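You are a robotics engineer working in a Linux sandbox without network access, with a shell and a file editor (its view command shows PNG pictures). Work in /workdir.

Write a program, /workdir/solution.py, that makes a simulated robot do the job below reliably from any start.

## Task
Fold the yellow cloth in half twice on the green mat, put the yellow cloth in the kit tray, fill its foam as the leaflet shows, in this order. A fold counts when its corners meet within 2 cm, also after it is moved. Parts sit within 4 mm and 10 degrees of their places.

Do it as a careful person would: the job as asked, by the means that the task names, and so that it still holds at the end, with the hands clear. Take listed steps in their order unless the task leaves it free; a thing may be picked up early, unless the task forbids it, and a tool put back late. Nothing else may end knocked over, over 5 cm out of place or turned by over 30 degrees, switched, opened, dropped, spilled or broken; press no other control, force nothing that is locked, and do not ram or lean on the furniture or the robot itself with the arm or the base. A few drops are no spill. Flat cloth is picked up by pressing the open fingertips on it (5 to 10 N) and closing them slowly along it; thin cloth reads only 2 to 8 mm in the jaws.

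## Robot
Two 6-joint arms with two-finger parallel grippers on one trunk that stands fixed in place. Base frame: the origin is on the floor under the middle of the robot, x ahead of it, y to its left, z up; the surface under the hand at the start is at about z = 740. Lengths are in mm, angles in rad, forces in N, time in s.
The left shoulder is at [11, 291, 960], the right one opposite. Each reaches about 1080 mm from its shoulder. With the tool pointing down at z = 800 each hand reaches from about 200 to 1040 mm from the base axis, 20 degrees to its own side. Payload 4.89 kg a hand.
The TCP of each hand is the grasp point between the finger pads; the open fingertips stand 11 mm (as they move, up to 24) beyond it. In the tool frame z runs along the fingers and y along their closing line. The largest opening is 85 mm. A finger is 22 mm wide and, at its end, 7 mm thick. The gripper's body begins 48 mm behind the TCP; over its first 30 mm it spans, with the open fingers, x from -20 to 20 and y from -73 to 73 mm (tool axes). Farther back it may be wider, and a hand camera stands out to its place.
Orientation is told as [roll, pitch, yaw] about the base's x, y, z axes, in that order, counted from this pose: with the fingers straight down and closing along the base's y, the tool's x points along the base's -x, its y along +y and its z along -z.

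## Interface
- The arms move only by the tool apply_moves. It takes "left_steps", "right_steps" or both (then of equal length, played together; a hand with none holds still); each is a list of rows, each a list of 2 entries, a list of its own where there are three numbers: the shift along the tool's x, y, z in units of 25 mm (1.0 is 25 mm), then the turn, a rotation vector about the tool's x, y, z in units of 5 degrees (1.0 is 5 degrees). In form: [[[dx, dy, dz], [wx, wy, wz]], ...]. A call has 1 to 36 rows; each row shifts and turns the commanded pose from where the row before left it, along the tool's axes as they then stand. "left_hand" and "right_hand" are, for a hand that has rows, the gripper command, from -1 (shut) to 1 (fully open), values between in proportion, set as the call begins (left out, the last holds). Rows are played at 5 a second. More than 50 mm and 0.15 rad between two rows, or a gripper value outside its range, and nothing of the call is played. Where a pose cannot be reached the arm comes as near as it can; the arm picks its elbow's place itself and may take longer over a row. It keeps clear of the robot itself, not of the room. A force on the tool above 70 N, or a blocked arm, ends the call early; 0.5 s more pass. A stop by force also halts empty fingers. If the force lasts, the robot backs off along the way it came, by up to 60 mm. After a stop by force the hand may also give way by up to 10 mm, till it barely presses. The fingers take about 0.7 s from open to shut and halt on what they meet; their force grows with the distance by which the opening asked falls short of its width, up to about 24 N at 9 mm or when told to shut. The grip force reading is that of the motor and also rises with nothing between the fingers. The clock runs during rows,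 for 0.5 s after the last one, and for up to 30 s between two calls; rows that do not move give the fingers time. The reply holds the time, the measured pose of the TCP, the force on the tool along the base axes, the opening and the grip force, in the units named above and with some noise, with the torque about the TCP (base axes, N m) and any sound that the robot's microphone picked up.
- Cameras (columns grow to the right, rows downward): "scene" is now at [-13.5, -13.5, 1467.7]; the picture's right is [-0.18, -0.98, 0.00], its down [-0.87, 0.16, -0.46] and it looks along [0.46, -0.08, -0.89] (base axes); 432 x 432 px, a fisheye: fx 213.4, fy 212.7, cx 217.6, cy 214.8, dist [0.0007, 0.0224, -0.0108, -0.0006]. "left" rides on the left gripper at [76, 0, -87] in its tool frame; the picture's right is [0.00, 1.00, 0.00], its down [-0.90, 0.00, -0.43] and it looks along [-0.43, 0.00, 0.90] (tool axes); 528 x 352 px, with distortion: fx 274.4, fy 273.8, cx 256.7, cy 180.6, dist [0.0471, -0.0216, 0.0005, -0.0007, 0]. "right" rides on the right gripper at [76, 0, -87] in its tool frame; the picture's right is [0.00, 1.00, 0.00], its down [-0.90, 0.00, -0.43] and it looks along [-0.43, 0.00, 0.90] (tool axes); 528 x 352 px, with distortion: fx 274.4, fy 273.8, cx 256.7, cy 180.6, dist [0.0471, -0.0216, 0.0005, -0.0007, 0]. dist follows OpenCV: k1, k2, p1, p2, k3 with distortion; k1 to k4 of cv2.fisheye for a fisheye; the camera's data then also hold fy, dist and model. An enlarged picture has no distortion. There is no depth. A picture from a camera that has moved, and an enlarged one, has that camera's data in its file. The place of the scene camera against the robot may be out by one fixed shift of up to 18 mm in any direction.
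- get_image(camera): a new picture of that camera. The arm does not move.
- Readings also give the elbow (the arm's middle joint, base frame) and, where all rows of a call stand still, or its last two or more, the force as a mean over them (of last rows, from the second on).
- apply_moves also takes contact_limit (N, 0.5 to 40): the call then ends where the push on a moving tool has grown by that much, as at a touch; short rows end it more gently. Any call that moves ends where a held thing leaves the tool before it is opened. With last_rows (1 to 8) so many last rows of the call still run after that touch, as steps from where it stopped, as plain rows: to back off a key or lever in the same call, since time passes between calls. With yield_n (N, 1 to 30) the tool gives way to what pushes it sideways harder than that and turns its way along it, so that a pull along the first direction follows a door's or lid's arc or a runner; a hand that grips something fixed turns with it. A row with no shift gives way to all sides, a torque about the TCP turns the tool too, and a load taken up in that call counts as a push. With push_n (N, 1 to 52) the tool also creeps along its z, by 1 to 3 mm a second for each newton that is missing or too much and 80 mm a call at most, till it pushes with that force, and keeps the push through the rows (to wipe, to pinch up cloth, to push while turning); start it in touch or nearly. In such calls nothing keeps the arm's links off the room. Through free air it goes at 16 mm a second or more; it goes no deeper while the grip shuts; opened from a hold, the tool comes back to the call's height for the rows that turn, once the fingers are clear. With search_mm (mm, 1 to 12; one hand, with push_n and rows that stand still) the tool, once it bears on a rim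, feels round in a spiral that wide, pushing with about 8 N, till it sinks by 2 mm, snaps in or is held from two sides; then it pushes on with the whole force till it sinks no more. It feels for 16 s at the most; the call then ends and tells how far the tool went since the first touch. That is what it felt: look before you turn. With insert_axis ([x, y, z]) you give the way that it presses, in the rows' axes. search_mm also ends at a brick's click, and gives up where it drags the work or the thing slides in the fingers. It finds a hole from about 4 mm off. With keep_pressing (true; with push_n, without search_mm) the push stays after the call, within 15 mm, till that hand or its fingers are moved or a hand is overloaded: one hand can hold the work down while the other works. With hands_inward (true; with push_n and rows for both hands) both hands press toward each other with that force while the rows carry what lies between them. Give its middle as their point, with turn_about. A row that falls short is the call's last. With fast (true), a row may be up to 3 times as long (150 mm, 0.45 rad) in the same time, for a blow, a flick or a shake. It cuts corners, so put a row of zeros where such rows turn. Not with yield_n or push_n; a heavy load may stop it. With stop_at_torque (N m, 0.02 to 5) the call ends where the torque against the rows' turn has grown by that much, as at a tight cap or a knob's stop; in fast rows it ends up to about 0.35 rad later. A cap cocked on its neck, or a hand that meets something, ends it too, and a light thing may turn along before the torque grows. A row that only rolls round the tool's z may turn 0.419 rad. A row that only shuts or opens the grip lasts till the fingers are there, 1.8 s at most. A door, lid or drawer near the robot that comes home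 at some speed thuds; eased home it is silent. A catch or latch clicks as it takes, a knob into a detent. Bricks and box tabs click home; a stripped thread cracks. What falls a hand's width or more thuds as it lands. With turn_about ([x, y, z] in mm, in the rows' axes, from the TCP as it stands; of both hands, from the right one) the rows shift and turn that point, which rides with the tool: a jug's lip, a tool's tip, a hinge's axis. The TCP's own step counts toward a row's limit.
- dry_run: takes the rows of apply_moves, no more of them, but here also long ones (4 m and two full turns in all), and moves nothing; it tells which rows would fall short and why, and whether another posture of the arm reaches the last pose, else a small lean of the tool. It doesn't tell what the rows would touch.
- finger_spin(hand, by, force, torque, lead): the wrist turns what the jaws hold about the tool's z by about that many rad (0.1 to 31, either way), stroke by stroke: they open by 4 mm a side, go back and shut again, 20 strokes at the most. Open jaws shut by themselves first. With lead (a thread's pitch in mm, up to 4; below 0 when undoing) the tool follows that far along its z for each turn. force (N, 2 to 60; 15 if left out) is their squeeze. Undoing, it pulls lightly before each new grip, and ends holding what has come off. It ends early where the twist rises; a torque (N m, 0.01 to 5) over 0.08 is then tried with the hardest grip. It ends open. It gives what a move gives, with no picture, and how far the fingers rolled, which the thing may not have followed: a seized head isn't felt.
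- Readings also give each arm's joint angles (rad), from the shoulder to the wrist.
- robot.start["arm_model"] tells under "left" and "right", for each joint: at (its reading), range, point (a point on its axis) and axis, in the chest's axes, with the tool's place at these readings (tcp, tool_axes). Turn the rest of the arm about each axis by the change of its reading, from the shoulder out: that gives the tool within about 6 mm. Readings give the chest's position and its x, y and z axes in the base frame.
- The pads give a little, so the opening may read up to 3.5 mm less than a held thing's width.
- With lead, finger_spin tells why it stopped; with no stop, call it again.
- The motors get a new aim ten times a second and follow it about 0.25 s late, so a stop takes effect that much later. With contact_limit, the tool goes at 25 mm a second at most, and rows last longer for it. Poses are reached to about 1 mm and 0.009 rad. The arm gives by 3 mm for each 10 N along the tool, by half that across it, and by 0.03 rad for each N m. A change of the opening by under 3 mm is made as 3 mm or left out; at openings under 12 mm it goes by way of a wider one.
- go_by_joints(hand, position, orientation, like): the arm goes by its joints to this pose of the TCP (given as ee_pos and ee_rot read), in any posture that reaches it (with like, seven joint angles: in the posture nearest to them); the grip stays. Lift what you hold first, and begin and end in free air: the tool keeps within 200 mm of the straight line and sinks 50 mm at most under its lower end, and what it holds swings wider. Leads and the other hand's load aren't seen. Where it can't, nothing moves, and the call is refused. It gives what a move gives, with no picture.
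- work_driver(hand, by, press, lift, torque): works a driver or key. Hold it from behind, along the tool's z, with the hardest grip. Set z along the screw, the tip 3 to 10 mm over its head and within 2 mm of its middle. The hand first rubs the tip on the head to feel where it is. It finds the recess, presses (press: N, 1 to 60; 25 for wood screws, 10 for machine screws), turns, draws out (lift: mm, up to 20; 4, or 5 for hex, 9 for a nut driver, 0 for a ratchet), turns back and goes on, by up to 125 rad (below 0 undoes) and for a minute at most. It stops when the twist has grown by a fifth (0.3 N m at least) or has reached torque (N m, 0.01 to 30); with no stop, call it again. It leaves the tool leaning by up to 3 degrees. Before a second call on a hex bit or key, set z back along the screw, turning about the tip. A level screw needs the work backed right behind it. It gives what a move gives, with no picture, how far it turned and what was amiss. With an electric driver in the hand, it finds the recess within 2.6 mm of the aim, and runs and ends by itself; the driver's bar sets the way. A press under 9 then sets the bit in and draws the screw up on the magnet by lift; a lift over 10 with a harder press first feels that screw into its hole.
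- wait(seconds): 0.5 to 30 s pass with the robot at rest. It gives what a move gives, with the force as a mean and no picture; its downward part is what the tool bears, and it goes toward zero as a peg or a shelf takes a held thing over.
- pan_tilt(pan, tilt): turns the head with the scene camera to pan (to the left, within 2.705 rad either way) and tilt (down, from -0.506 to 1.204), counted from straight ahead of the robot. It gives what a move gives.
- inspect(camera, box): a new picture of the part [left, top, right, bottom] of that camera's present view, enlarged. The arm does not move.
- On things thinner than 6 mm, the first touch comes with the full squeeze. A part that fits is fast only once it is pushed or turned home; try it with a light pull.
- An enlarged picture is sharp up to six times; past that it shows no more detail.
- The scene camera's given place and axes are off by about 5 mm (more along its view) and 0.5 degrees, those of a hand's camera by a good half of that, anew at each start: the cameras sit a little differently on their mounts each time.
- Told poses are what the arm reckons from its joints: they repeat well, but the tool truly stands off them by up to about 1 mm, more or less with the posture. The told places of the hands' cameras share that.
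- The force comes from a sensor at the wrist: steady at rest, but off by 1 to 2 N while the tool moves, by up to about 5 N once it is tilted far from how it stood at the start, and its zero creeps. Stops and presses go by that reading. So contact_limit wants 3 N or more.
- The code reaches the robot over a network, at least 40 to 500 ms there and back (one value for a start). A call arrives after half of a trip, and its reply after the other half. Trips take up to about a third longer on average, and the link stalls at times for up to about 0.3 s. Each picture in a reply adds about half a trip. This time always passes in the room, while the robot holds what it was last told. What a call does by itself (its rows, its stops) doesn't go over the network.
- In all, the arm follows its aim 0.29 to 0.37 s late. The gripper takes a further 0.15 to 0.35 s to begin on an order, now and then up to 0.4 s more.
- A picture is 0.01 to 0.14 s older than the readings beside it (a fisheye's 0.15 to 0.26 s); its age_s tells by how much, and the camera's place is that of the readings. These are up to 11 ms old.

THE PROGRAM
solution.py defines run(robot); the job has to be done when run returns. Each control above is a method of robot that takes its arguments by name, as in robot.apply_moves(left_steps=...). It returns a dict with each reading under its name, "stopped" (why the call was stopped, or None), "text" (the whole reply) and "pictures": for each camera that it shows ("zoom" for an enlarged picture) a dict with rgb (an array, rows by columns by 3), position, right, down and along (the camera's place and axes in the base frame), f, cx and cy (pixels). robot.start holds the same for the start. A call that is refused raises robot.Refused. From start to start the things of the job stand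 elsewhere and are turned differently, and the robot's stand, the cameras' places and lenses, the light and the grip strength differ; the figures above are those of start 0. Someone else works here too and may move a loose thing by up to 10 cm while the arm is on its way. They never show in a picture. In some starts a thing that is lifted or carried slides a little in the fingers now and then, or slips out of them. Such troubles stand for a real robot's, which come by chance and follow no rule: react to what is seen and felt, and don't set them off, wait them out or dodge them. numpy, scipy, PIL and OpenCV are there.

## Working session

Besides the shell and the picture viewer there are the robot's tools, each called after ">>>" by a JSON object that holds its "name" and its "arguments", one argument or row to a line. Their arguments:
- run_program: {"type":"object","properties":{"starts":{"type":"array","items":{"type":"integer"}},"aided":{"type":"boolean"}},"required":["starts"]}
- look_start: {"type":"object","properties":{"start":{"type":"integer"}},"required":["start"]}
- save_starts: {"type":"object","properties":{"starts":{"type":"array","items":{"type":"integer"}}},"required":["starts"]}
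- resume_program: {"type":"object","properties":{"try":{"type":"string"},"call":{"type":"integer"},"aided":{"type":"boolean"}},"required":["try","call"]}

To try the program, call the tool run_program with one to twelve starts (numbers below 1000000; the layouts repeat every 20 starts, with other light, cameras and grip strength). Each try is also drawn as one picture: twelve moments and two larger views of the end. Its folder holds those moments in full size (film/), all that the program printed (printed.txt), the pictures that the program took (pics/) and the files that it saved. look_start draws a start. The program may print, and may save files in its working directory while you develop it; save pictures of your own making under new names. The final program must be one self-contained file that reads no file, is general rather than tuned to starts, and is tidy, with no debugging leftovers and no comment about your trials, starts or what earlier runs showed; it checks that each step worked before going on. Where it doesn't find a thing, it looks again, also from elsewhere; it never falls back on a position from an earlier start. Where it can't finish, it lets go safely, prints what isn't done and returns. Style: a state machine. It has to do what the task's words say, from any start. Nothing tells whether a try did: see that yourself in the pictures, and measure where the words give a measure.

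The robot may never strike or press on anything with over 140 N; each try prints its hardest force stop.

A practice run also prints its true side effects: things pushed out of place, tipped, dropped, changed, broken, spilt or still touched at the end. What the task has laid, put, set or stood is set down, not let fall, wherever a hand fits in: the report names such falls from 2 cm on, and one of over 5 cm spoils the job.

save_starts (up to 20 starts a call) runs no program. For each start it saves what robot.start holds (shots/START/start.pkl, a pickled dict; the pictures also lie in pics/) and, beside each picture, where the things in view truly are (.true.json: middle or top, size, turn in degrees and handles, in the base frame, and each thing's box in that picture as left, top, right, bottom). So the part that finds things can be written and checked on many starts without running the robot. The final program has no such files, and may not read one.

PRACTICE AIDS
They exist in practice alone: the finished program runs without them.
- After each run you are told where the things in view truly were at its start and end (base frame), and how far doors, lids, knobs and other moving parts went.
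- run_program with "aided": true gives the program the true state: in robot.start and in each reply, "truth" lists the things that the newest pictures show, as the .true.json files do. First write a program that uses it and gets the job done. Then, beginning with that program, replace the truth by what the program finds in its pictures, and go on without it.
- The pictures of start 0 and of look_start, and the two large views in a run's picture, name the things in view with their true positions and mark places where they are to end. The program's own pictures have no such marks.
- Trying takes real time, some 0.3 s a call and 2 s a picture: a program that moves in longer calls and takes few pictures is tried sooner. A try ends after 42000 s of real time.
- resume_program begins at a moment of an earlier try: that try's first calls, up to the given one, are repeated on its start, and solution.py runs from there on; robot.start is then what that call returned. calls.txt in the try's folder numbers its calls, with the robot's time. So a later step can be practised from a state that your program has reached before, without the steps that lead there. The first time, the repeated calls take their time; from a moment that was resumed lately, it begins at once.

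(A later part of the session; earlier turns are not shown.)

>>> {"name": "run_program", "arguments": {
  "starts": [171,173,174,176,177,179,180,181,182,183,184,186]
}}

```text
start 171: the program ran to its end; ended at 860 s after 425 calls; force stops 0; side effects: none; picture: runs/206_start171/film.png
truly, at the start (base frame, mm): yellow cloth middle [712.0, 268.0, 760.0], its own corners [[697.0, 321.0, 745.0], [642.0, 253.0, 745.0], [825.0, 234.0, 745.0], [802.0, 373.0, 745.0]], 31% lying open; green mat top [725.0, 180.0, 744.0], turned 90.0 degrees; kit tray top [630.0, -190.0, 744.0], turned -90.0 degrees; blue spray bottle middle [753.0, -392.0, 789.0], turned 173.0 degrees; red primer bottle middle [735.0, -325.0, 774.0], turned 180.0 degrees; green wax tube middle [492.0, -222.0, 780.0], turned -61.0 degrees; pocket squeegee middle [559.0, -345.0, 789.0], turned -90.0 degrees; felt block middle [501.0, -461.0, 770.0], turned -5.0 degrees; kit tray middle [680.0, -190.0, 755.0], turned -90.0 degrees
truly, at the end (base frame, mm): yellow cloth middle [630.0, -189.0, 748.0], its own corners [[698.0, -124.0, 745.0], [704.0, -122.0, 749.0], [701.0, -118.0, 747.0], [698.0, -122.0, 747.0]], 26% lying open; green mat top [725.0, 180.0, 744.0], turned 90.0 degrees; kit tray top [630.0, -190.0, 744.0], turned -90.0 degrees; blue spray bottle middle [802.0, -127.0, 793.0], turned 172.0 degrees; red primer bottle middle [802.0, -189.0, 778.0], turned 111.0 degrees; green wax tube middle [803.0, -250.0, 784.0], turned -92.0 degrees; pocket squeegee middle [750.0, -141.0, 789.0], turned -90.0 degrees; felt block middle [752.0, -239.0, 774.0], turned 90.0 degrees; kit tray middle [680.0, -190.0, 755.0], turned -90.0 degrees; wax tin middle [480.0,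 735.0, 748.0], turned -100.0 degrees; brush middle [580.0, 745.0, 749.0], turned -96.0 degrees
The kit is packed.

start 173: the program ran to its end; ended at 808 s after 354 calls; force stops 0; side effects: none; picture: runs/206_start173/film.png
truly, at the start (base frame, mm): yellow cloth middle [730.0, 157.0, 758.0], its own corners [[719.0, 199.0, 748.0], [652.0, 180.0, 745.0], [799.0, 53.0, 746.0], [872.0, 191.0, 746.0]], 34% lying open; green mat top [725.0, 180.0, 744.0], turned 90.0 degrees; kit tray top [630.0, -190.0, 744.0], turned -90.0 degrees; blue spray bottle middle [454.0, -322.0, 789.0], turned 55.0 degrees; red primer bottle middle [794.0, -337.0, 774.0], turned -56.0 degrees; green wax tube middle [622.0, -386.0, 780.0], turned 159.0 degrees; pocket squeegee middle [559.0, -345.0, 789.0], turned -90.0 degrees; felt block middle [703.0, -481.0, 770.0], turned -176.0 degrees; kit tray middle [680.0, -190.0, 755.0], turned -90.0 degrees
truly, at the end (base frame, mm): yellow cloth middle [628.0, -191.0, 748.0], its own corners [[697.0, -123.0, 745.0], [700.0, -124.0, 748.0], [696.0, -119.0, 747.0], [694.0, -119.0, 745.0]], 25% lying open; green mat top [725.0, 180.0, 744.0], turned 90.0 degrees; kit tray top [630.0, -190.0, 744.0], turned -90.0 degrees; blue spray bottle middle [803.0, -126.0, 793.0], turned 55.0 degrees; red primer bottle middle [802.0, -189.0, 778.0], turned -121.0 degrees; green wax tube middle [802.0, -251.0, 784.0], turned 130.0 degrees; pocket squeegee middle [751.0, -142.0, 789.0], turned -90.0 degrees; felt block middle [753.0, -238.0, 774.0], turned -89.0 degrees; kit tray middle [680.0, -190.0, 755.0], turned -90.0 degrees; wax tin middle [480.0, 735.0, 748.0], turned -100.0 degrees; brush middle [580.0, 745.0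, 749.0], turned -96.0 degrees
The kit is packed.

start 174: the program ran to its end; ended at 881 s after 428 calls; force stops 0; side effects: none; picture: runs/206_start174/film.png
truly, at the start (base frame, mm): yellow cloth middle [714.0, 109.0, 760.0], its own corners [[697.0, 148.0, 745.0], [634.0, 105.0, 745.0], [799.0, 46.0, 745.0], [840.0, 180.0, 751.0]], 30% lying open; green mat top [675.0, 80.0, 744.0], turned 90.0 degrees; kit tray top [580.0, -290.0, 744.0], turned -90.0 degrees; blue spray bottle middle [605.0, -432.0, 789.0], turned -65.0 degrees; red primer bottle middle [592.0, -530.0, 774.0], turned -5.0 degrees; green wax tube middle [385.0, -352.0, 780.0], turned -111.0 degrees; pocket squeegee middle [509.0, -445.0, 789.0], turned -90.0 degrees; felt block middle [701.0, -470.0, 770.0], turned -167.0 degrees; kit tray middle [630.0, -290.0, 755.0], turned -90.0 degrees; cleaning kit leaflet middle [908.0, -405.0, 873.0], turned -90.0 degrees
truly, at the end (base frame, mm): yellow cloth middle [578.0, -286.0, 748.0], its own corners [[645.0, -217.0, 745.0], [647.0, -218.0, 747.0], [640.0, -210.0, 747.0], [644.0, -211.0, 745.0]], 26% lying open; green mat top [675.0, 80.0, 744.0], turned 90.0 degrees; kit tray top [580.0, -290.0, 744.0], turned -90.0 degrees; blue spray bottle middle [752.0, -227.0, 793.0], turned -66.0 degrees; green wax tube middle [753.0, -349.0, 784.0], turned -143.0 degrees; pocket squeegee middle [705.0, -242.0, 789.0], turned 90.0 degrees; felt block middle [701.0, -338.0, 774.0], turned -90.0 degrees; kit tray middle [630.0, -290.0, 755.0], turned -90.0 degrees; brush middle [530.0, 645.0, 749.0], turned -96.0 degrees; wax tin middle [430.0, 635.0, 748.0], turned -100.0 degrees; red pack middle [335.0, 645.0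, 748.0], turned -87.0 degrees; cleaning kit leaflet middle [908.0, -405.0, 873.0], turned -90.0 degrees
The kit is packed.

start 176: the program ran to its end; ended at 800 s after 366 calls; force stops 0; side effects: none; picture: runs/206_start176/film.png
truly, at the start (base frame, mm): yellow cloth middle [672.0, 248.0, 761.0], its own corners [[585.0, 332.0, 750.0], [595.0, 262.0, 745.0], [746.0, 146.0, 746.0], [799.0, 307.0, 746.0]], 31% lying open; green mat top [725.0, 180.0, 744.0], turned 90.0 degrees; kit tray top [630.0, -190.0, 744.0], turned -90.0 degrees; blue spray bottle middle [810.0, -337.0, 789.0], turned 128.0 degrees; red primer bottle middle [773.0, -403.0, 774.0], turned 47.0 degrees; green wax tube middle [622.0, -375.0, 780.0], turned -115.0 degrees; pocket squeegee middle [559.0, -345.0, 789.0], turned -90.0 degrees; felt block middle [704.0, -355.0, 770.0], turned -51.0 degrees; kit tray middle [680.0, -190.0, 755.0], turned -90.0 degrees; cleaning kit leaflet middle [984.0, -285.0, 873.0], turned -90.0 degrees
truly, at the end (base frame, mm): yellow cloth middle [619.0, -182.0, 747.0], its own corners [[681.0, -104.0, 745.0], [676.0, -106.0, 748.0], [672.0, -99.0, 747.0], [679.0, -100.0, 746.0]], 27% lying open; green mat top [725.0, 180.0, 744.0], turned 90.0 degrees; kit tray top [630.0, -189.0, 744.0], turned -90.0 degrees; blue spray bottle middle [803.0, -128.0, 793.0], turned 132.0 degrees; red primer bottle middle [803.0, -189.0, 778.0], turned -29.0 degrees; green wax tube middle [802.0, -249.0, 784.0], turned -144.0 degrees; pocket squeegee middle [750.0, -140.0, 789.0], turned -90.0 degrees; felt block middle [753.0, -238.0, 774.0], turned -90.0 degrees; kit tray middle [680.0, -189.0, 755.0], turned -90.0 degrees;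 wax tin middle [480.0, 735.0, 748.0], turned -100.0 degrees; brush middle [580.0, 745.0, 749.0], turned -96.0 degrees
The kit is packed.

start 177: the program ran to its end; ended at 1196 s after 546 calls; force stops 0; side effects: none; picture: runs/206_start177/film.png
truly, at the start (base frame, mm): yellow cloth middle [732.0, 137.0, 756.0], its own corners [[722.0, 174.0, 745.0], [654.0, 142.0, 745.0], [838.0, 77.0, 745.0], [859.0, 221.0, 745.0]], 36% lying open; green mat top [675.0, 130.0, 744.0], turned 90.0 degrees; kit tray top [580.0, -240.0, 744.0], turned -90.0 degrees; blue spray bottle middle [757.0, -464.0, 789.0], turned 79.0 degrees; red primer bottle middle [721.0, -409.0, 774.0], turned -75.0 degrees; green wax tube middle [643.0, -397.0, 780.0], turned 21.0 degrees; pocket squeegee middle [509.0, -395.0, 789.0], turned -90.0 degrees; felt block middle [614.0, -513.0, 770.0], turned -19.0 degrees; kit tray middle [630.0, -240.0, 755.0], turned -90.0 degrees
truly, at the end (base frame, mm): yellow cloth middle [579.0, -233.0, 748.0], its own corners [[646.0, -159.0, 746.0], [646.0, -161.0, 748.0], [644.0, -160.0, 750.0], [646.0, -170.0, 745.0]], 25% lying open; green mat top [675.0, 130.0, 744.0], turned 90.0 degrees; kit tray top [582.0, -240.0, 744.0], turned -90.0 degrees; blue spray bottle middle [754.0, -179.0, 793.0], turned 95.0 degrees; red primer bottle middle [754.0, -241.0, 778.0], turned -17.0 degrees; green wax tube middle [754.0, -302.0, 784.0], turned 51.0 degrees; pocket squeegee middle [707.0, -193.0, 789.0], turned 90.0 degrees; felt block middle [705.0, -289.0, 774.0], turned 90.0 degrees; kit tray middle [632.0, -240.0, 755.0], turned -90.0 degrees; brush middle [530.0, 695.0, 749.0], turned -96.0 degrees; wax tin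 middle [430.0, 685.0, 748.0], turned -100.0 degrees; red pack middle [335.0, 695.0, 748.0], turned -87.0 degrees; cleaning kit leaflet middle [926.0, -373.0, 873.0], turned -90.0 degrees
shake_out: stopped in row 4 (right hand): the held thing left the tool; the commanded pose is now the measured one
The kit is packed.

start 179: the program ran to its end; ended at 911 s after 466 calls; force stops 0; side effects: none; picture: runs/206_start179/film.png
truly, at the start (base frame, mm): yellow cloth middle [769.0, 277.0, 758.0], its own corners [[729.0, 314.0, 745.0], [698.0, 250.0, 745.0], [883.0, 256.0, 746.0], [849.0, 394.0, 745.0]], 32% lying open; green mat top [725.0, 180.0, 744.0], turned 90.0 degrees; kit tray top [630.0, -190.0, 744.0], turned -90.0 degrees; blue spray bottle middle [684.0, -444.0, 789.0], turned -6.0 degrees; red primer bottle middle [615.0, -348.0, 774.0], turned 95.0 degrees; green wax tube middle [792.0, -429.0, 780.0], turned -177.0 degrees; pocket squeegee middle [559.0, -345.0, 789.0], turned -90.0 degrees; felt block middle [740.0, -362.0, 770.0], turned -123.0 degrees; kit tray middle [680.0, -190.0, 755.0], turned -90.0 degrees; cleaning kit leaflet middle [961.0, -319.0, 873.0], turned -89.0 degrees
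truly, at the end (base frame, mm): yellow cloth middle [627.0, -193.0, 748.0], its own corners [[699.0, -129.0, 745.0], [701.0, -128.0, 748.0], [699.0, -126.0, 747.0], [695.0, -125.0, 745.0]], 26% lying open; green mat top [725.0, 180.0, 744.0], turned 90.0 degrees; kit tray top [631.0, -191.0, 744.0], turned -90.0 degrees; blue spray bottle middle [803.0, -128.0, 793.0], turned 69.0 degrees; red primer bottle middle [803.0, -190.0, 778.0], turned 35.0 degrees; green wax tube middle [803.0, -251.0, 784.0], turned -117.0 degrees; pocket squeegee middle [750.0, -141.0, 789.0], turned -90.0 degrees; felt block middle [752.0, -238.0, 774.0], turned -91.0 degrees; kit tray middle [681.0, -191.0, 755.0], turned -90.0 degrees; wax tin middle [480.0, 735.0, 748.0], turned -100.0 degrees; brush middle [580.0, 745.0, 749.0], turned -96.0 degrees
The kit is packed.

start 180: the program ran to its end; ended at 716 s after 374 calls; force stops 0; side effects: none; picture: runs/206_start180/film.png
truly, at the start (base frame, mm): yellow cloth middle [771.0, 245.0, 759.0], its own corners [[745.0, 285.0, 748.0], [690.0, 237.0, 745.0], [881.0, 188.0, 745.0], [884.0, 317.0, 745.0]], 31% lying open; green mat top [775.0, 180.0, 744.0], turned 90.0 degrees; kit tray top [680.0, -190.0, 744.0], turned -90.0 degrees; blue spray bottle middle [791.0, -336.0, 789.0], turned -42.0 degrees; red primer bottle middle [868.0, -367.0, 774.0], turned -27.0 degrees; green wax tube middle [481.0, -212.0, 780.0], turned 6.0 degrees; pocket squeegee middle [609.0, -345.0, 789.0], turned -90.0 degrees; felt block middle [708.0, -439.0, 770.0], turned 129.0 degrees; kit tray middle [730.0, -190.0, 755.0], turned -90.0 degrees
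truly, at the end (base frame, mm): yellow cloth middle [677.0, -194.0, 748.0], its own corners [[748.0, -130.0, 745.0], [750.0, -125.0, 747.0], [749.0, -123.0, 746.0], [745.0, -123.0, 745.0]], 26% lying open; green mat top [775.0, 180.0, 744.0], turned 90.0 degrees; kit tray top [681.0, -190.0, 744.0], turned -90.0 degrees; blue spray bottle middle [853.0, -127.0, 793.0], turned -42.0 degrees; red primer bottle middle [854.0, -189.0, 778.0], turned -86.0 degrees; green wax tube middle [854.0, -249.0, 784.0], turned -24.0 degrees; pocket squeegee middle [803.0, -140.0, 789.0], turned -89.0 degrees; felt block middle [803.0, -237.0, 774.0], turned 91.0 degrees; kit tray middle [731.0, -190.0, 755.0], turned -90.0 degrees; wax tin middle [530.0, 735.0, 748.0], turned -100.0 degrees; red pack middle [435.0, 745.0, 748.0], turned -87.0 degrees; brush middle [630.0, 745.0, 749.0], turned -96.0 degrees
The kit is packed.

start 181: the program ran to its end; ended at 699 s after 375 calls; force stops 0; side effects: none; picture: runs/206_start181/film.png
truly, at the start (base frame, mm): yellow cloth middle [739.0, 270.0, 762.0], its own corners [[701.0, 306.0, 745.0], [654.0, 249.0, 745.0], [836.0, 223.0, 745.0], [853.0, 340.0, 745.0]], 34% lying open; green mat top [725.0, 180.0, 744.0], turned 90.0 degrees; kit tray top [630.0, -190.0, 744.0], turned -90.0 degrees; blue spray bottle middle [658.0, -406.0, 789.0], turned -98.0 degrees; red primer bottle middle [781.0, -449.0, 774.0], turned 80.0 degrees; green wax tube middle [827.0, -351.0, 780.0], turned 20.0 degrees; pocket squeegee middle [559.0, -345.0, 789.0], turned -90.0 degrees; felt block middle [478.0, -296.0, 770.0], turned 130.0 degrees; kit tray middle [680.0, -190.0, 755.0], turned -90.0 degrees
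truly, at the end (base frame, mm): yellow cloth middle [623.0, -193.0, 748.0], its own corners [[696.0, -130.0, 745.0], [696.0, -129.0, 750.0], [695.0, -124.0, 746.0], [694.0, -124.0, 745.0]], 26% lying open; green mat top [725.0, 180.0, 744.0], turned 90.0 degrees; kit tray top [630.0, -190.0, 744.0], turned -90.0 degrees; blue spray bottle middle [802.0, -129.0, 793.0], turned -113.0 degrees; red primer bottle middle [802.0, -189.0, 778.0], turned 169.0 degrees; green wax tube middle [802.0, -250.0, 784.0], turned 50.0 degrees; pocket squeegee middle [754.0, -141.0, 789.0], turned -90.0 degrees; felt block middle [752.0, -239.0, 774.0], turned 90.0 degrees; kit tray middle [680.0, -190.0, 755.0], turned -90.0 degrees; wax tin middle [480.0, 735.0, 748.0], turned -100.0 degrees; brush middle [580.0, 745.0, 749.0], turned -96.0 degrees
The kit is packed.

start 182: the program ran to its end; ended at 2305 s after 1194 calls; force stops 0; side effects: none; picture: runs/206_start182/film.png
truly, at the start (base frame, mm): yellow cloth middle [790.0, 171.0, 758.0], its own corners [[770.0, 222.0, 749.0], [709.0, 186.0, 745.0], [861.0, 68.0, 745.0], [906.0, 219.0, 746.0]], 37% lying open; green mat top [725.0, 180.0, 744.0], turned 90.0 degrees; kit tray top [630.0, -190.0, 744.0], turned -90.0 degrees; blue spray bottle middle [625.0, -347.0, 789.0], turned 179.0 degrees; red primer bottle middle [770.0, -385.0, 774.0], turned 57.0 degrees; green wax tube middle [443.0, -239.0, 780.0], turned 16.0 degrees; pocket squeegee middle [559.0, -345.0, 789.0], turned -90.0 degrees; felt block middle [676.0, -472.0, 770.0], turned -126.0 degrees; kit tray middle [680.0, -190.0, 755.0], turned -90.0 degrees
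truly, at the end (base frame, mm): yellow cloth middle [627.0, -191.0, 748.0], its own corners [[696.0, -127.0, 745.0], [698.0, -122.0, 748.0], [696.0, -118.0, 746.0], [693.0, -118.0, 745.0]], 25% lying open; green mat top [725.0, 180.0, 744.0], turned 90.0 degrees; kit tray top [630.0, -190.0, 744.0], turned -90.0 degrees; blue spray bottle middle [802.0, -128.0, 793.0], turned 179.0 degrees; red primer bottle middle [802.0, -189.0, 778.0], turned -4.0 degrees; green wax tube middle [801.0, -250.0, 784.0], turned -14.0 degrees; pocket squeegee middle [753.0, -141.0, 789.0], turned -90.0 degrees; felt block middle [752.0, -239.0, 774.0], turned -89.0 degrees; kit tray middle [680.0, -190.0, 755.0], turned -90.0 degrees; wax tin middle [480.0, 735.0, 748.0], turned -100.0 degrees; brush middle [580.0, 745.0, 749.0], turned -96.0 degrees
fill: stopped in row 4 (right hand): the held thing left the tool; the commanded pose is now the measured one
fill: stopped in row 8 (right hand): the held thing left the tool; the commanded pose is now the measured one
The kit is packed.

start 183: the program ran to its end; ended at 800 s after 414 calls; force stops 0; side effects: none; picture: runs/206_start183/film.png
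truly, at the start (base frame, mm): yellow cloth middle [759.0, 264.0, 759.0], its own corners [[721.0, 332.0, 761.0], [681.0, 264.0, 745.0], [849.0, 171.0, 746.0], [891.0, 317.0, 745.0]], 32% lying open; green mat top [725.0, 180.0, 744.0], turned 90.0 degrees; kit tray top [630.0, -190.0, 744.0], turned -90.0 degrees; blue spray bottle middle [647.0, -431.0, 789.0], turned -131.0 degrees; red primer bottle middle [664.0, -379.0, 774.0], turned -6.0 degrees; green wax tube middle [808.0, -374.0, 780.0], turned 58.0 degrees; pocket squeegee middle [559.0, -345.0, 789.0], turned -90.0 degrees; felt block middle [470.0, -422.0, 770.0], turned -134.0 degrees; kit tray middle [680.0, -190.0, 755.0], turned -90.0 degrees; cleaning kit leaflet middle [984.0, -285.0, 873.0], turned -90.0 degrees
truly, at the end (base frame, mm): yellow cloth middle [625.0, -191.0, 748.0], its own corners [[696.0, -128.0, 745.0], [697.0, -122.0, 748.0], [695.0, -120.0, 747.0], [695.0, -121.0, 746.0]], 26% lying open; green mat top [725.0, 180.0, 744.0], turned 90.0 degrees; kit tray top [630.0, -190.0, 744.0], turned -90.0 degrees; blue spray bottle middle [802.0, -128.0, 793.0], turned -176.0 degrees; red primer bottle middle [802.0, -189.0, 778.0], turned -68.0 degrees; green wax tube middle [802.0, -250.0, 784.0], turned 27.0 degrees; pocket squeegee middle [754.0, -141.0, 789.0], turned 90.0 degrees; felt block middle [751.0, -239.0, 774.0], turned -90.0 degrees; kit tray middle [680.0, -190.0, 755.0], turned -90.0 degrees; wax tin middle [480.0, 735.0, 748.0], turned -100.0 degrees; brush middle [580.0, 745.0, 749.0], turned -96.0 degrees
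The kit is packed.

start 184: the program ran to its end; ended at 1059 s after 493 calls; force stops 0; side effects: none; picture: runs/206_start184/film.png
truly, at the start (base frame, mm): yellow cloth middle [736.0, 213.0, 761.0], its own corners [[699.0, 258.0, 745.0], [664.0, 195.0, 745.0], [850.0, 217.0, 745.0], [798.0, 339.0, 745.0]], 30% lying open; green mat top [675.0, 180.0, 744.0], turned 90.0 degrees; kit tray top [580.0, -190.0, 744.0], turned -90.0 degrees; blue spray bottle middle [733.0, -427.0, 789.0], turned -82.0 degrees; red primer bottle middle [760.0, -358.0, 774.0], turned 19.0 degrees; green wax tube middle [562.0, -344.0, 780.0], turned -133.0 degrees; pocket squeegee middle [509.0, -345.0, 789.0], turned -90.0 degrees; felt block middle [659.0, -347.0, 770.0], turned -109.0 degrees; kit tray middle [630.0, -190.0, 755.0], turned -90.0 degrees
truly, at the end (base frame, mm): yellow cloth middle [575.0, -190.0, 748.0], its own corners [[642.0, -123.0, 745.0], [647.0, -122.0, 749.0], [644.0, -116.0, 747.0], [644.0, -117.0, 746.0]], 26% lying open; green mat top [675.0, 180.0, 744.0], turned 90.0 degrees; kit tray top [580.0, -190.0, 744.0], turned -90.0 degrees; blue spray bottle middle [751.0, -126.0, 793.0], turned -126.0 degrees; red primer bottle middle [752.0, -189.0, 778.0], turned 80.0 degrees; green wax tube middle [753.0, -250.0, 784.0], turned -163.0 degrees; pocket squeegee middle [704.0, -140.0, 789.0], turned 90.0 degrees; felt block middle [702.0, -239.0, 774.0], turned -90.0 degrees; kit tray middle [630.0, -190.0, 755.0], turned -90.0 degrees; cleaning kit leaflet middle [911.0, -305.0, 873.0], turned -86.0 degrees; brush middle [530.0, 745.0, 749.0], turned -96.0 degrees; wax tin middle [430.0, 735.0, 748.0], turned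 -100.0 degrees
The kit is packed.

start 186: the program ran to its end; ended at 883 s after 416 calls; force stops 0; side effects: none; picture: runs/206_start186/film.png
truly, at the start (base frame, mm): yellow cloth middle [854.0, 152.0, 758.0], its own corners [[821.0, 198.0, 749.0], [773.0, 145.0, 745.0], [957.0, 91.0, 745.0], [954.0, 240.0, 747.0]], 35% lying open; green mat top [775.0, 80.0, 744.0], turned 90.0 degrees; kit tray top [680.0, -290.0, 744.0], turned -90.0 degrees; blue spray bottle middle [806.0, -470.0, 789.0], turned -100.0 degrees; red primer bottle middle [874.0, -468.0, 774.0], turned 58.0 degrees; green wax tube middle [722.0, -473.0, 780.0], turned -132.0 degrees; pocket squeegee middle [609.0, -445.0, 789.0], turned -90.0 degrees; felt block middle [862.0, -530.0, 770.0], turned -168.0 degrees
truly, at the end (base frame, mm): yellow cloth middle [677.0, -288.0, 748.0], its own corners [[748.0, -221.0, 745.0], [742.0, -218.0, 754.0], [743.0, -214.0, 752.0], [747.0, -220.0, 754.0]], 26% lying open; green mat top [775.0, 80.0, 744.0], turned 90.0 degrees; kit tray top [680.0, -290.0, 744.0], turned -90.0 degrees; blue spray bottle middle [852.0, -228.0, 793.0], turned -100.0 degrees; green wax tube middle [853.0, -350.0, 784.0], turned -162.0 degrees; pocket squeegee middle [804.0, -241.0, 789.0], turned -90.0 degrees; felt block middle [803.0, -339.0, 774.0], turned 91.0 degrees; wax tin middle [530.0, 635.0, 748.0], turned -100.0 degrees; kit tray middle [730.0, -290.0, 755.0], turned -90.0 degrees; red pack middle [435.0, 645.0, 748.0], turned -87.0 degrees; brush middle [630.0, 645.0, 749.0], turned -96.0 degrees; mailer right inner wall middle [490.0, 746.0, 741.0], turned to 0.0 degrees (shut 90.0, open 0.0)
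truly, parts that move: mailer right inner wall turns from 90 (shut) to 0 (open) degrees: 0 at the start, 0 to 0 on the way, 0 at the end
The kit is packed.
```

```bash
cd /workdir && cmp solution.py keep/final206.py && echo same; wc -l solution.py; ls; ls -d */206_* 206_* 2>/dev/null | head -20; ls dev src
```

```text
same
1657 solution.py
MUJOCO_LOG.TXT
data
dev
keep
pics
runs
shots
sim
solution.py
src
start0
view
runs/206_start171
runs/206_start173
runs/206_start174
runs/206_start176
runs/206_start177
runs/206_start179
runs/206_start180
runs/206_start181
runs/206_start182
runs/206_start183
runs/206_start184
runs/206_start186
dev:
a1.py
a2.py
areas.py
build.sh
c1.py
cal.py
callof.py
cl.sh
cloth_v1.txt
cloth_v10.txt
cloth_v2.txt
cloth_v3.txt
cloth_v4.txt
cloth_v5.txt
cloth_v6.txt
cloth_v7.txt
cloth_v8.txt
cloth_v9.txt
crop.py
cs.py
drags.py
e1.py
e2.py
e3.py
e4.py
e5.py
env.py
f1.py
f2.py
f3.py
f4.py
f5.py
f6.py
fake.py
fine.py
g1.py
g2.py
g3.py
g4.py
ga.py
gaps.py
h1.py
h2.py
h3.py
h4.py
h5.py
i1.py
i2.py
i3.py
j1.py
j2.py
j3.py
k.sh
k1.py
k2.py
k3.py
k4.py
k5.py
k6.py
k7.py
k8.py
lagtab.py
last.sh
lib0.py
looks.py
m1.py
m2.py
mont.py
mountof.py
n1.py
n2.py
n3.py
n4.py
n5.py
old_body.py
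old_core.py
p1.py
p2.py
parts.sh
pats.py
prefold.py
r.sh
r1.py
r2.py
r3.py
r4.py
r5.py
r6.py
rows.py
s9.py
see.sh
seq.py
seq2.py
short.sh
sides.py
spade.py
t1.py
t_claw.py
t_cloth.py
t_find.py
t_gap2.py
t_gap3.py
t_gap4.py
t_gap5.py
t_gap6.py
t_lag.py
t_len.py
t_open.py
t_parts.py
t_step.py
t_step2.py
t_tray.py
t_tuck.py
t_tuck2.py
t_tuck3.py
t_turn.py
t_vis.py
t_vis2.py
t_vis3.py
t_width.py
t_width2.py
two.sh
u1.py
u2.py
u3.py
u4.py
unused.py
v1.py
vis0.py
w.py
wrap.py
x.py

src:
10_geometry.py
20_motion.py
30_eyes.py
40_cloth.py
45_shapes.py
50_kit.py
60_job.py
```

```bash
cd /workdir && for s in 174 186 176 182; do echo == $s; ls runs/206_start$s; ls runs/206_start$s/pics/*.png | tail -8; cat runs/206_start$s/printed.txt | tail -20; done; cat dev/mont.py; cat dev/seq.py
```

```text
== 174
calls.txt
film
film.png
pics
printed.txt
solution.py
runs/206_start174/pics/449_right.png
runs/206_start174/pics/452_right.png
runs/206_start174/pics/455_right.png
runs/206_start174/pics/466_right.png
runs/206_start174/pics/470_right.png
runs/206_start174/pics/473_right.png
runs/206_start174/pics/476_right.png
runs/206_start174/pics/477_zoom.png
The kit is packed.
== 186
calls.txt
film
film.png
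pics
printed.txt
solution.py
runs/206_start186/pics/436_right.png
runs/206_start186/pics/439_right.png
runs/206_start186/pics/442_right.png
runs/206_start186/pics/454_right.png
runs/206_start186/pics/457_right.png
runs/206_start186/pics/460_right.png
runs/206_start186/pics/463_right.png
runs/206_start186/pics/464_zoom.png
The kit is packed.
== 176
calls.txt
film
film.png
pics
printed.txt
solution.py
runs/206_start176/pics/386_right.png
runs/206_start176/pics/390_right.png
runs/206_start176/pics/393_right.png
runs/206_start176/pics/404_right.png
runs/206_start176/pics/407_right.png
runs/206_start176/pics/411_right.png
runs/206_start176/pics/414_right.png
runs/206_start176/pics/415_zoom.png
The kit is packed.
== 182
calls.txt
film
film.png
pics
printed.txt
solution.py
runs/206_start182/pics/869_left.png
runs/206_start182/pics/882_left.png
runs/206_start182/pics/885_left.png
runs/206_start182/pics/907_left.png
runs/206_start182/pics/910_left.png
runs/206_start182/pics/935_left.png
runs/206_start182/pics/948_left.png
runs/206_start182/pics/951_left.png
fill: stopped in row 4 (right hand): the held thing left the tool; the commanded pose is now the measured one
fill: stopped in row 8 (right hand): the held thing left the tool; the commanded pose is now the measured one
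The kit is packed.
import sys,glob,os
from PIL import Image, ImageDraw
def mont(fs,out,cols=3,w=528):
    ims=[Image.open(f).convert('RGB') for f in fs]
    ims=[i.resize((w,int(i.height*w/i.width)),Image.LANCZOS) for i in ims]
    rows=[ims[i:i+cols] for i in range(0,len(ims),cols)]
    H=sum(max(i.height for i in r) for r in rows)
    W=Image.new('RGB',(w*cols,H)); y=0; k=0; d=ImageDraw.Draw(W)
    for r in rows:
        for j,i in enumerate(r):
            W.paste(i,(j*w,y)); d.text((j*w+3,y+3),'/'.join(fs[k].split('/')[1:]).replace('pics/',''),fill=(255,0,0)); k+=1
        y+=max(i.height for i in r)
    W.save(out)
if __name__=='__main__':
    cols=int(sys.argv[1]); w=int(sys.argv[2]); mont(sys.argv[3:],'view/m.png',cols,w)
import sys,glob,json,numpy as np,cv2
sys.path.insert(0,'/workdir')
from PIL import Image
import importlib.util
spec=importlib.util.spec_from_file_location('S','/workdir/keep/final193.py'); S=importlib.util.module_from_spec(spec); spec.loader.exec_module(S)
def load(f):
    j=json.load(open(f[:-4]+'.json')); p={k:(np.array(v,float) if isinstance(v,list) else v) for k,v in j.items()}
    p['rgb']=np.array(Image.open(f).convert('RGB')); return p
if __name__=='__main__':
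    run=sys.argv[1]; a,b=int(sys.argv[2]),int(sys.argv[3]); w=int(sys.argv[4]) if len(sys.argv)>4 else 200; cols=1400//w
    fs=[f for f in sorted(glob.glob(f'runs/{run}/pics/*_left.png')) if a<=int(f.split('/')[-1].split('_')[0])<=b]
    ims=[]
    for f in fs:
        p=load(f); pl=S.Plan(p,(680,110),300,746,600/w)
        o=np.clip(pl.rgb,0,255).astype(np.uint8)[::-1,::-1,::-1][:w,:w].copy()
        cv2.putText(o,f.split('/')[-1].split('_')[0],(2,12),0,0.45,(0,0,255),1); ims.append(o)
    while len(ims)%cols: ims.append(ims[0]*0)
    cv2.imwrite('view/m.png',np.vstack([np.hstack(ims[i:i+cols]) for i in range(0,len(ims),cols)]))
```

```bash
cd /workdir && cat src/60_job.py
```

```text
# ----------------------------------------------------------- state machine

State = namedtuple("State", "next on_failure visits result")

# Each state is a method of Job. It fails by raising, and may name another next state.
STATES = {
    "survey": State("inspect", "survey", 3, "finding the mat and the tray"),
    "release": State("inspect", "release", 12, None),
    "inspect": State("shake_out", "release", 30, None),
    "shake_out": State("smooth", "release", 22, None),
    "smooth": State("inspect", "release", 22, "opening the cloth"),
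    "uncurl": State("fold_once", "shake_out", 12, None),
    "fold_once": State("fold_twice", "release", 6, "the first fold"),
    "fold_twice": State("stow", "release", 6, "the second fold"),
    "stow": State("fill", "release", 4, "putting the cloth in the tray"),
    "fill": State("check", "fill", 16, "filling the foam"),
    "check": State(None, "check", 4, "the last check"),
}


class Job:
    def __init__(self, robot):
        self.arms = Arms(robot)
        self.eyes = Eyes(robot, self.arms)
        self.kit = Kit(self.arms, self.eyes)
        self.cloth = None

    @property
    def in_tray(self):
        return self.kit.bay, 106

    def survey(self):
        mat = self.eyes.find_mat(self.eyes.survey(mat_green, 40000))
        self.eyes.calibrate("left", mat.point(-90, -50))
        self.eyes.calibrate("right", mat.point(-100, -150))
        self.cloth = Cloth(self.arms, self.eyes, self.eyes.find_mat(mat.origin))
        DEV("mat", self.cloth.mat.origin, self.cloth.mat.yaw)
        self.kit.find_tray(mat)

    def release(self):
        self.cloth.set_down()

    def inspect(self):
        self.cloth.fetch()
        if self.cloth.lies_open():
            return "uncurl"

    def shake_out(self):
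        self.cloth.shake_out()

    def smooth(self):
        self.cloth.smooth()

    def uncurl(self):
        self.cloth.uncurl()

    def fold_once(self):
        self.cloth.fold_once()

    def fold_twice(self):
        self.cloth.fold_twice()
        self.cloth.square_up()
        self.cloth.leave()
        self.cloth.even_out(self.cloth.on_mat)

    def stow(self):
        self.kit.measure_tray()
        self.cloth.stow(self.kit.bay)
        self.kit.measure_tray()
        self.cloth.even_out(self.in_tray)

    def fill(self):
        for part in PARTS:
            if part not in self.kit.seated:
                self.kit.put_in(part)

    def check(self):
        view = self.kit.measure_tray()
        self.kit.seated = [part for part in PARTS if self.kit.shows_seated(view, part)]
        if len(self.kit.seated) < len(PARTS):
            return "fill"
        self.cloth.place = self.kit.bay.origin
        if self.cloth.corner_gap(self.in_tray) > self.cloth.MET:
            self.cloth.even_out(self.in_tray)

    def withdraw(self):
        """Put down what the hands hold and take them clear."""
        if self.cloth:
            self.cloth.set_down()
        self.arms.travel(self.arms.PARK, FULL_OPEN)

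    def report(self, state):
        names = list(STATES)
        for name in names[names.index(state):]:
            if STATES[name].result:
                print("Not done:", STATES[name].result)
        for part in PARTS:
            if part not in self.kit.seated:
                print("Not in the foam:", part.name)


def run(robot):
    job, state, visits = Job(robot), "survey", Counter()
    while state and visits[state] < STATES[state].visits:
        visits[state] += 1
        DEV("STATE", state, TRUE())
        try:
            state = getattr(job, state)() or STATES[state].next
        except (StepFailed, robot.Refused) as trouble:
            print(f"{state}: {trouble}")
            DEV("FAIL", state, trouble)
            state = STATES[state].on_failure
    with suppress(StepFailed, robot.Refused):
        job.withdraw()
    if state:
        job.report(state)
    else:
        print("The kit is packed.")
```

```bash
cd /workdir && python3 dev/mont.py 3 528 runs/206_start174/pics/473_right.png runs/206_start186/pics/460_right.png runs/206_start176/pics/411_right.png runs/206_start174/pics/477_zoom.png runs/206_start186/pics/464_zoom.png runs/206_start176/pics/415_zoom.png
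```

```text
(no output)
```

View /workdir/view/m.png

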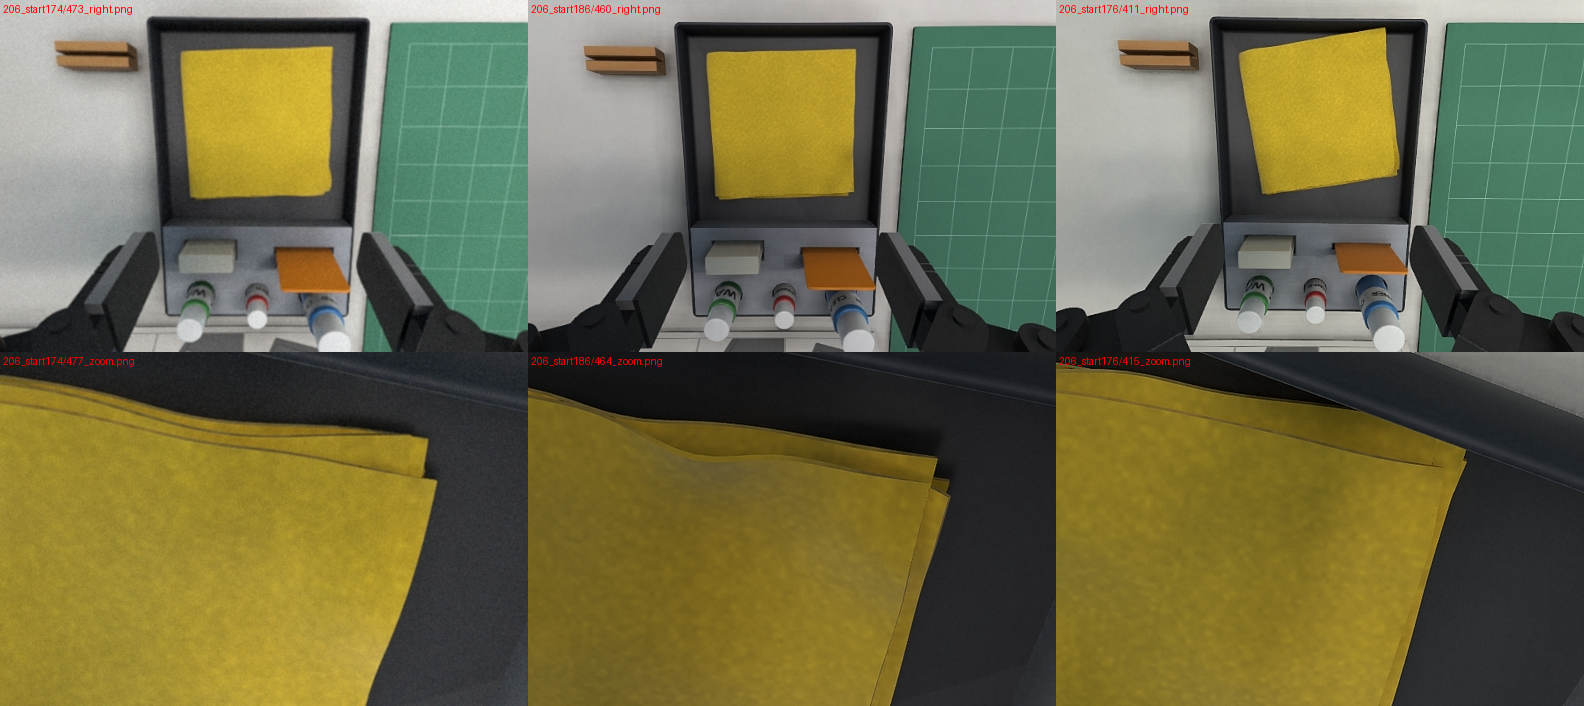

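```bash
cd /workdir && ls runs/206_start182/pics/*_left.png | wc -l; python3 dev/seq.py 206_start182 0 999 140; head -30 runs/206_start182/calls.txt; wc -l runs/206_start*/calls.txt
```

```text
78
1 2.6 s apply_moves
2 4.0 s pan_tilt
3 4.1 s get_image
4 6.8 s apply_moves
5 7.8 s apply_moves
6 8.0 s get_image
7 13.2 s apply_moves
8 14.2 s apply_moves
9 14.3 s get_image
10 17.6 s apply_moves
11 18.6 s apply_moves
12 18.8 s get_image
13 22.0 s apply_moves
14 23.0 s apply_moves
15 23.1 s get_image
16 26.3 s apply_moves
17 27.4 s apply_moves
18 27.5 s get_image
19 32.3 s apply_moves
20 33.4 s apply_moves
21 33.5 s get_image
22 36.7 s apply_moves
23 37.8 s apply_moves
24 37.9 s get_image
25 41.1 s apply_moves
26 42.2 s apply_moves
27 42.3 s get_image
28 45.5 s apply_moves
29 46.5 s apply_moves
30 46.6 s get_image
   425 runs/206_start171/calls.txt
   354 runs/206_start173/calls.txt
   428 runs/206_start174/calls.txt
   366 runs/206_start176/calls.txt
   546 runs/206_start177/calls.txt
   466 runs/206_start179/calls.txt
   374 runs/206_start180/calls.txt
   375 runs/206_start181/calls.txt
  1194 runs/206_start182/calls.txt
   414 runs/206_start183/calls.txt
   493 runs/206_start184/calls.txt
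   416 runs/206_start186/calls.txt
  5851 total
```

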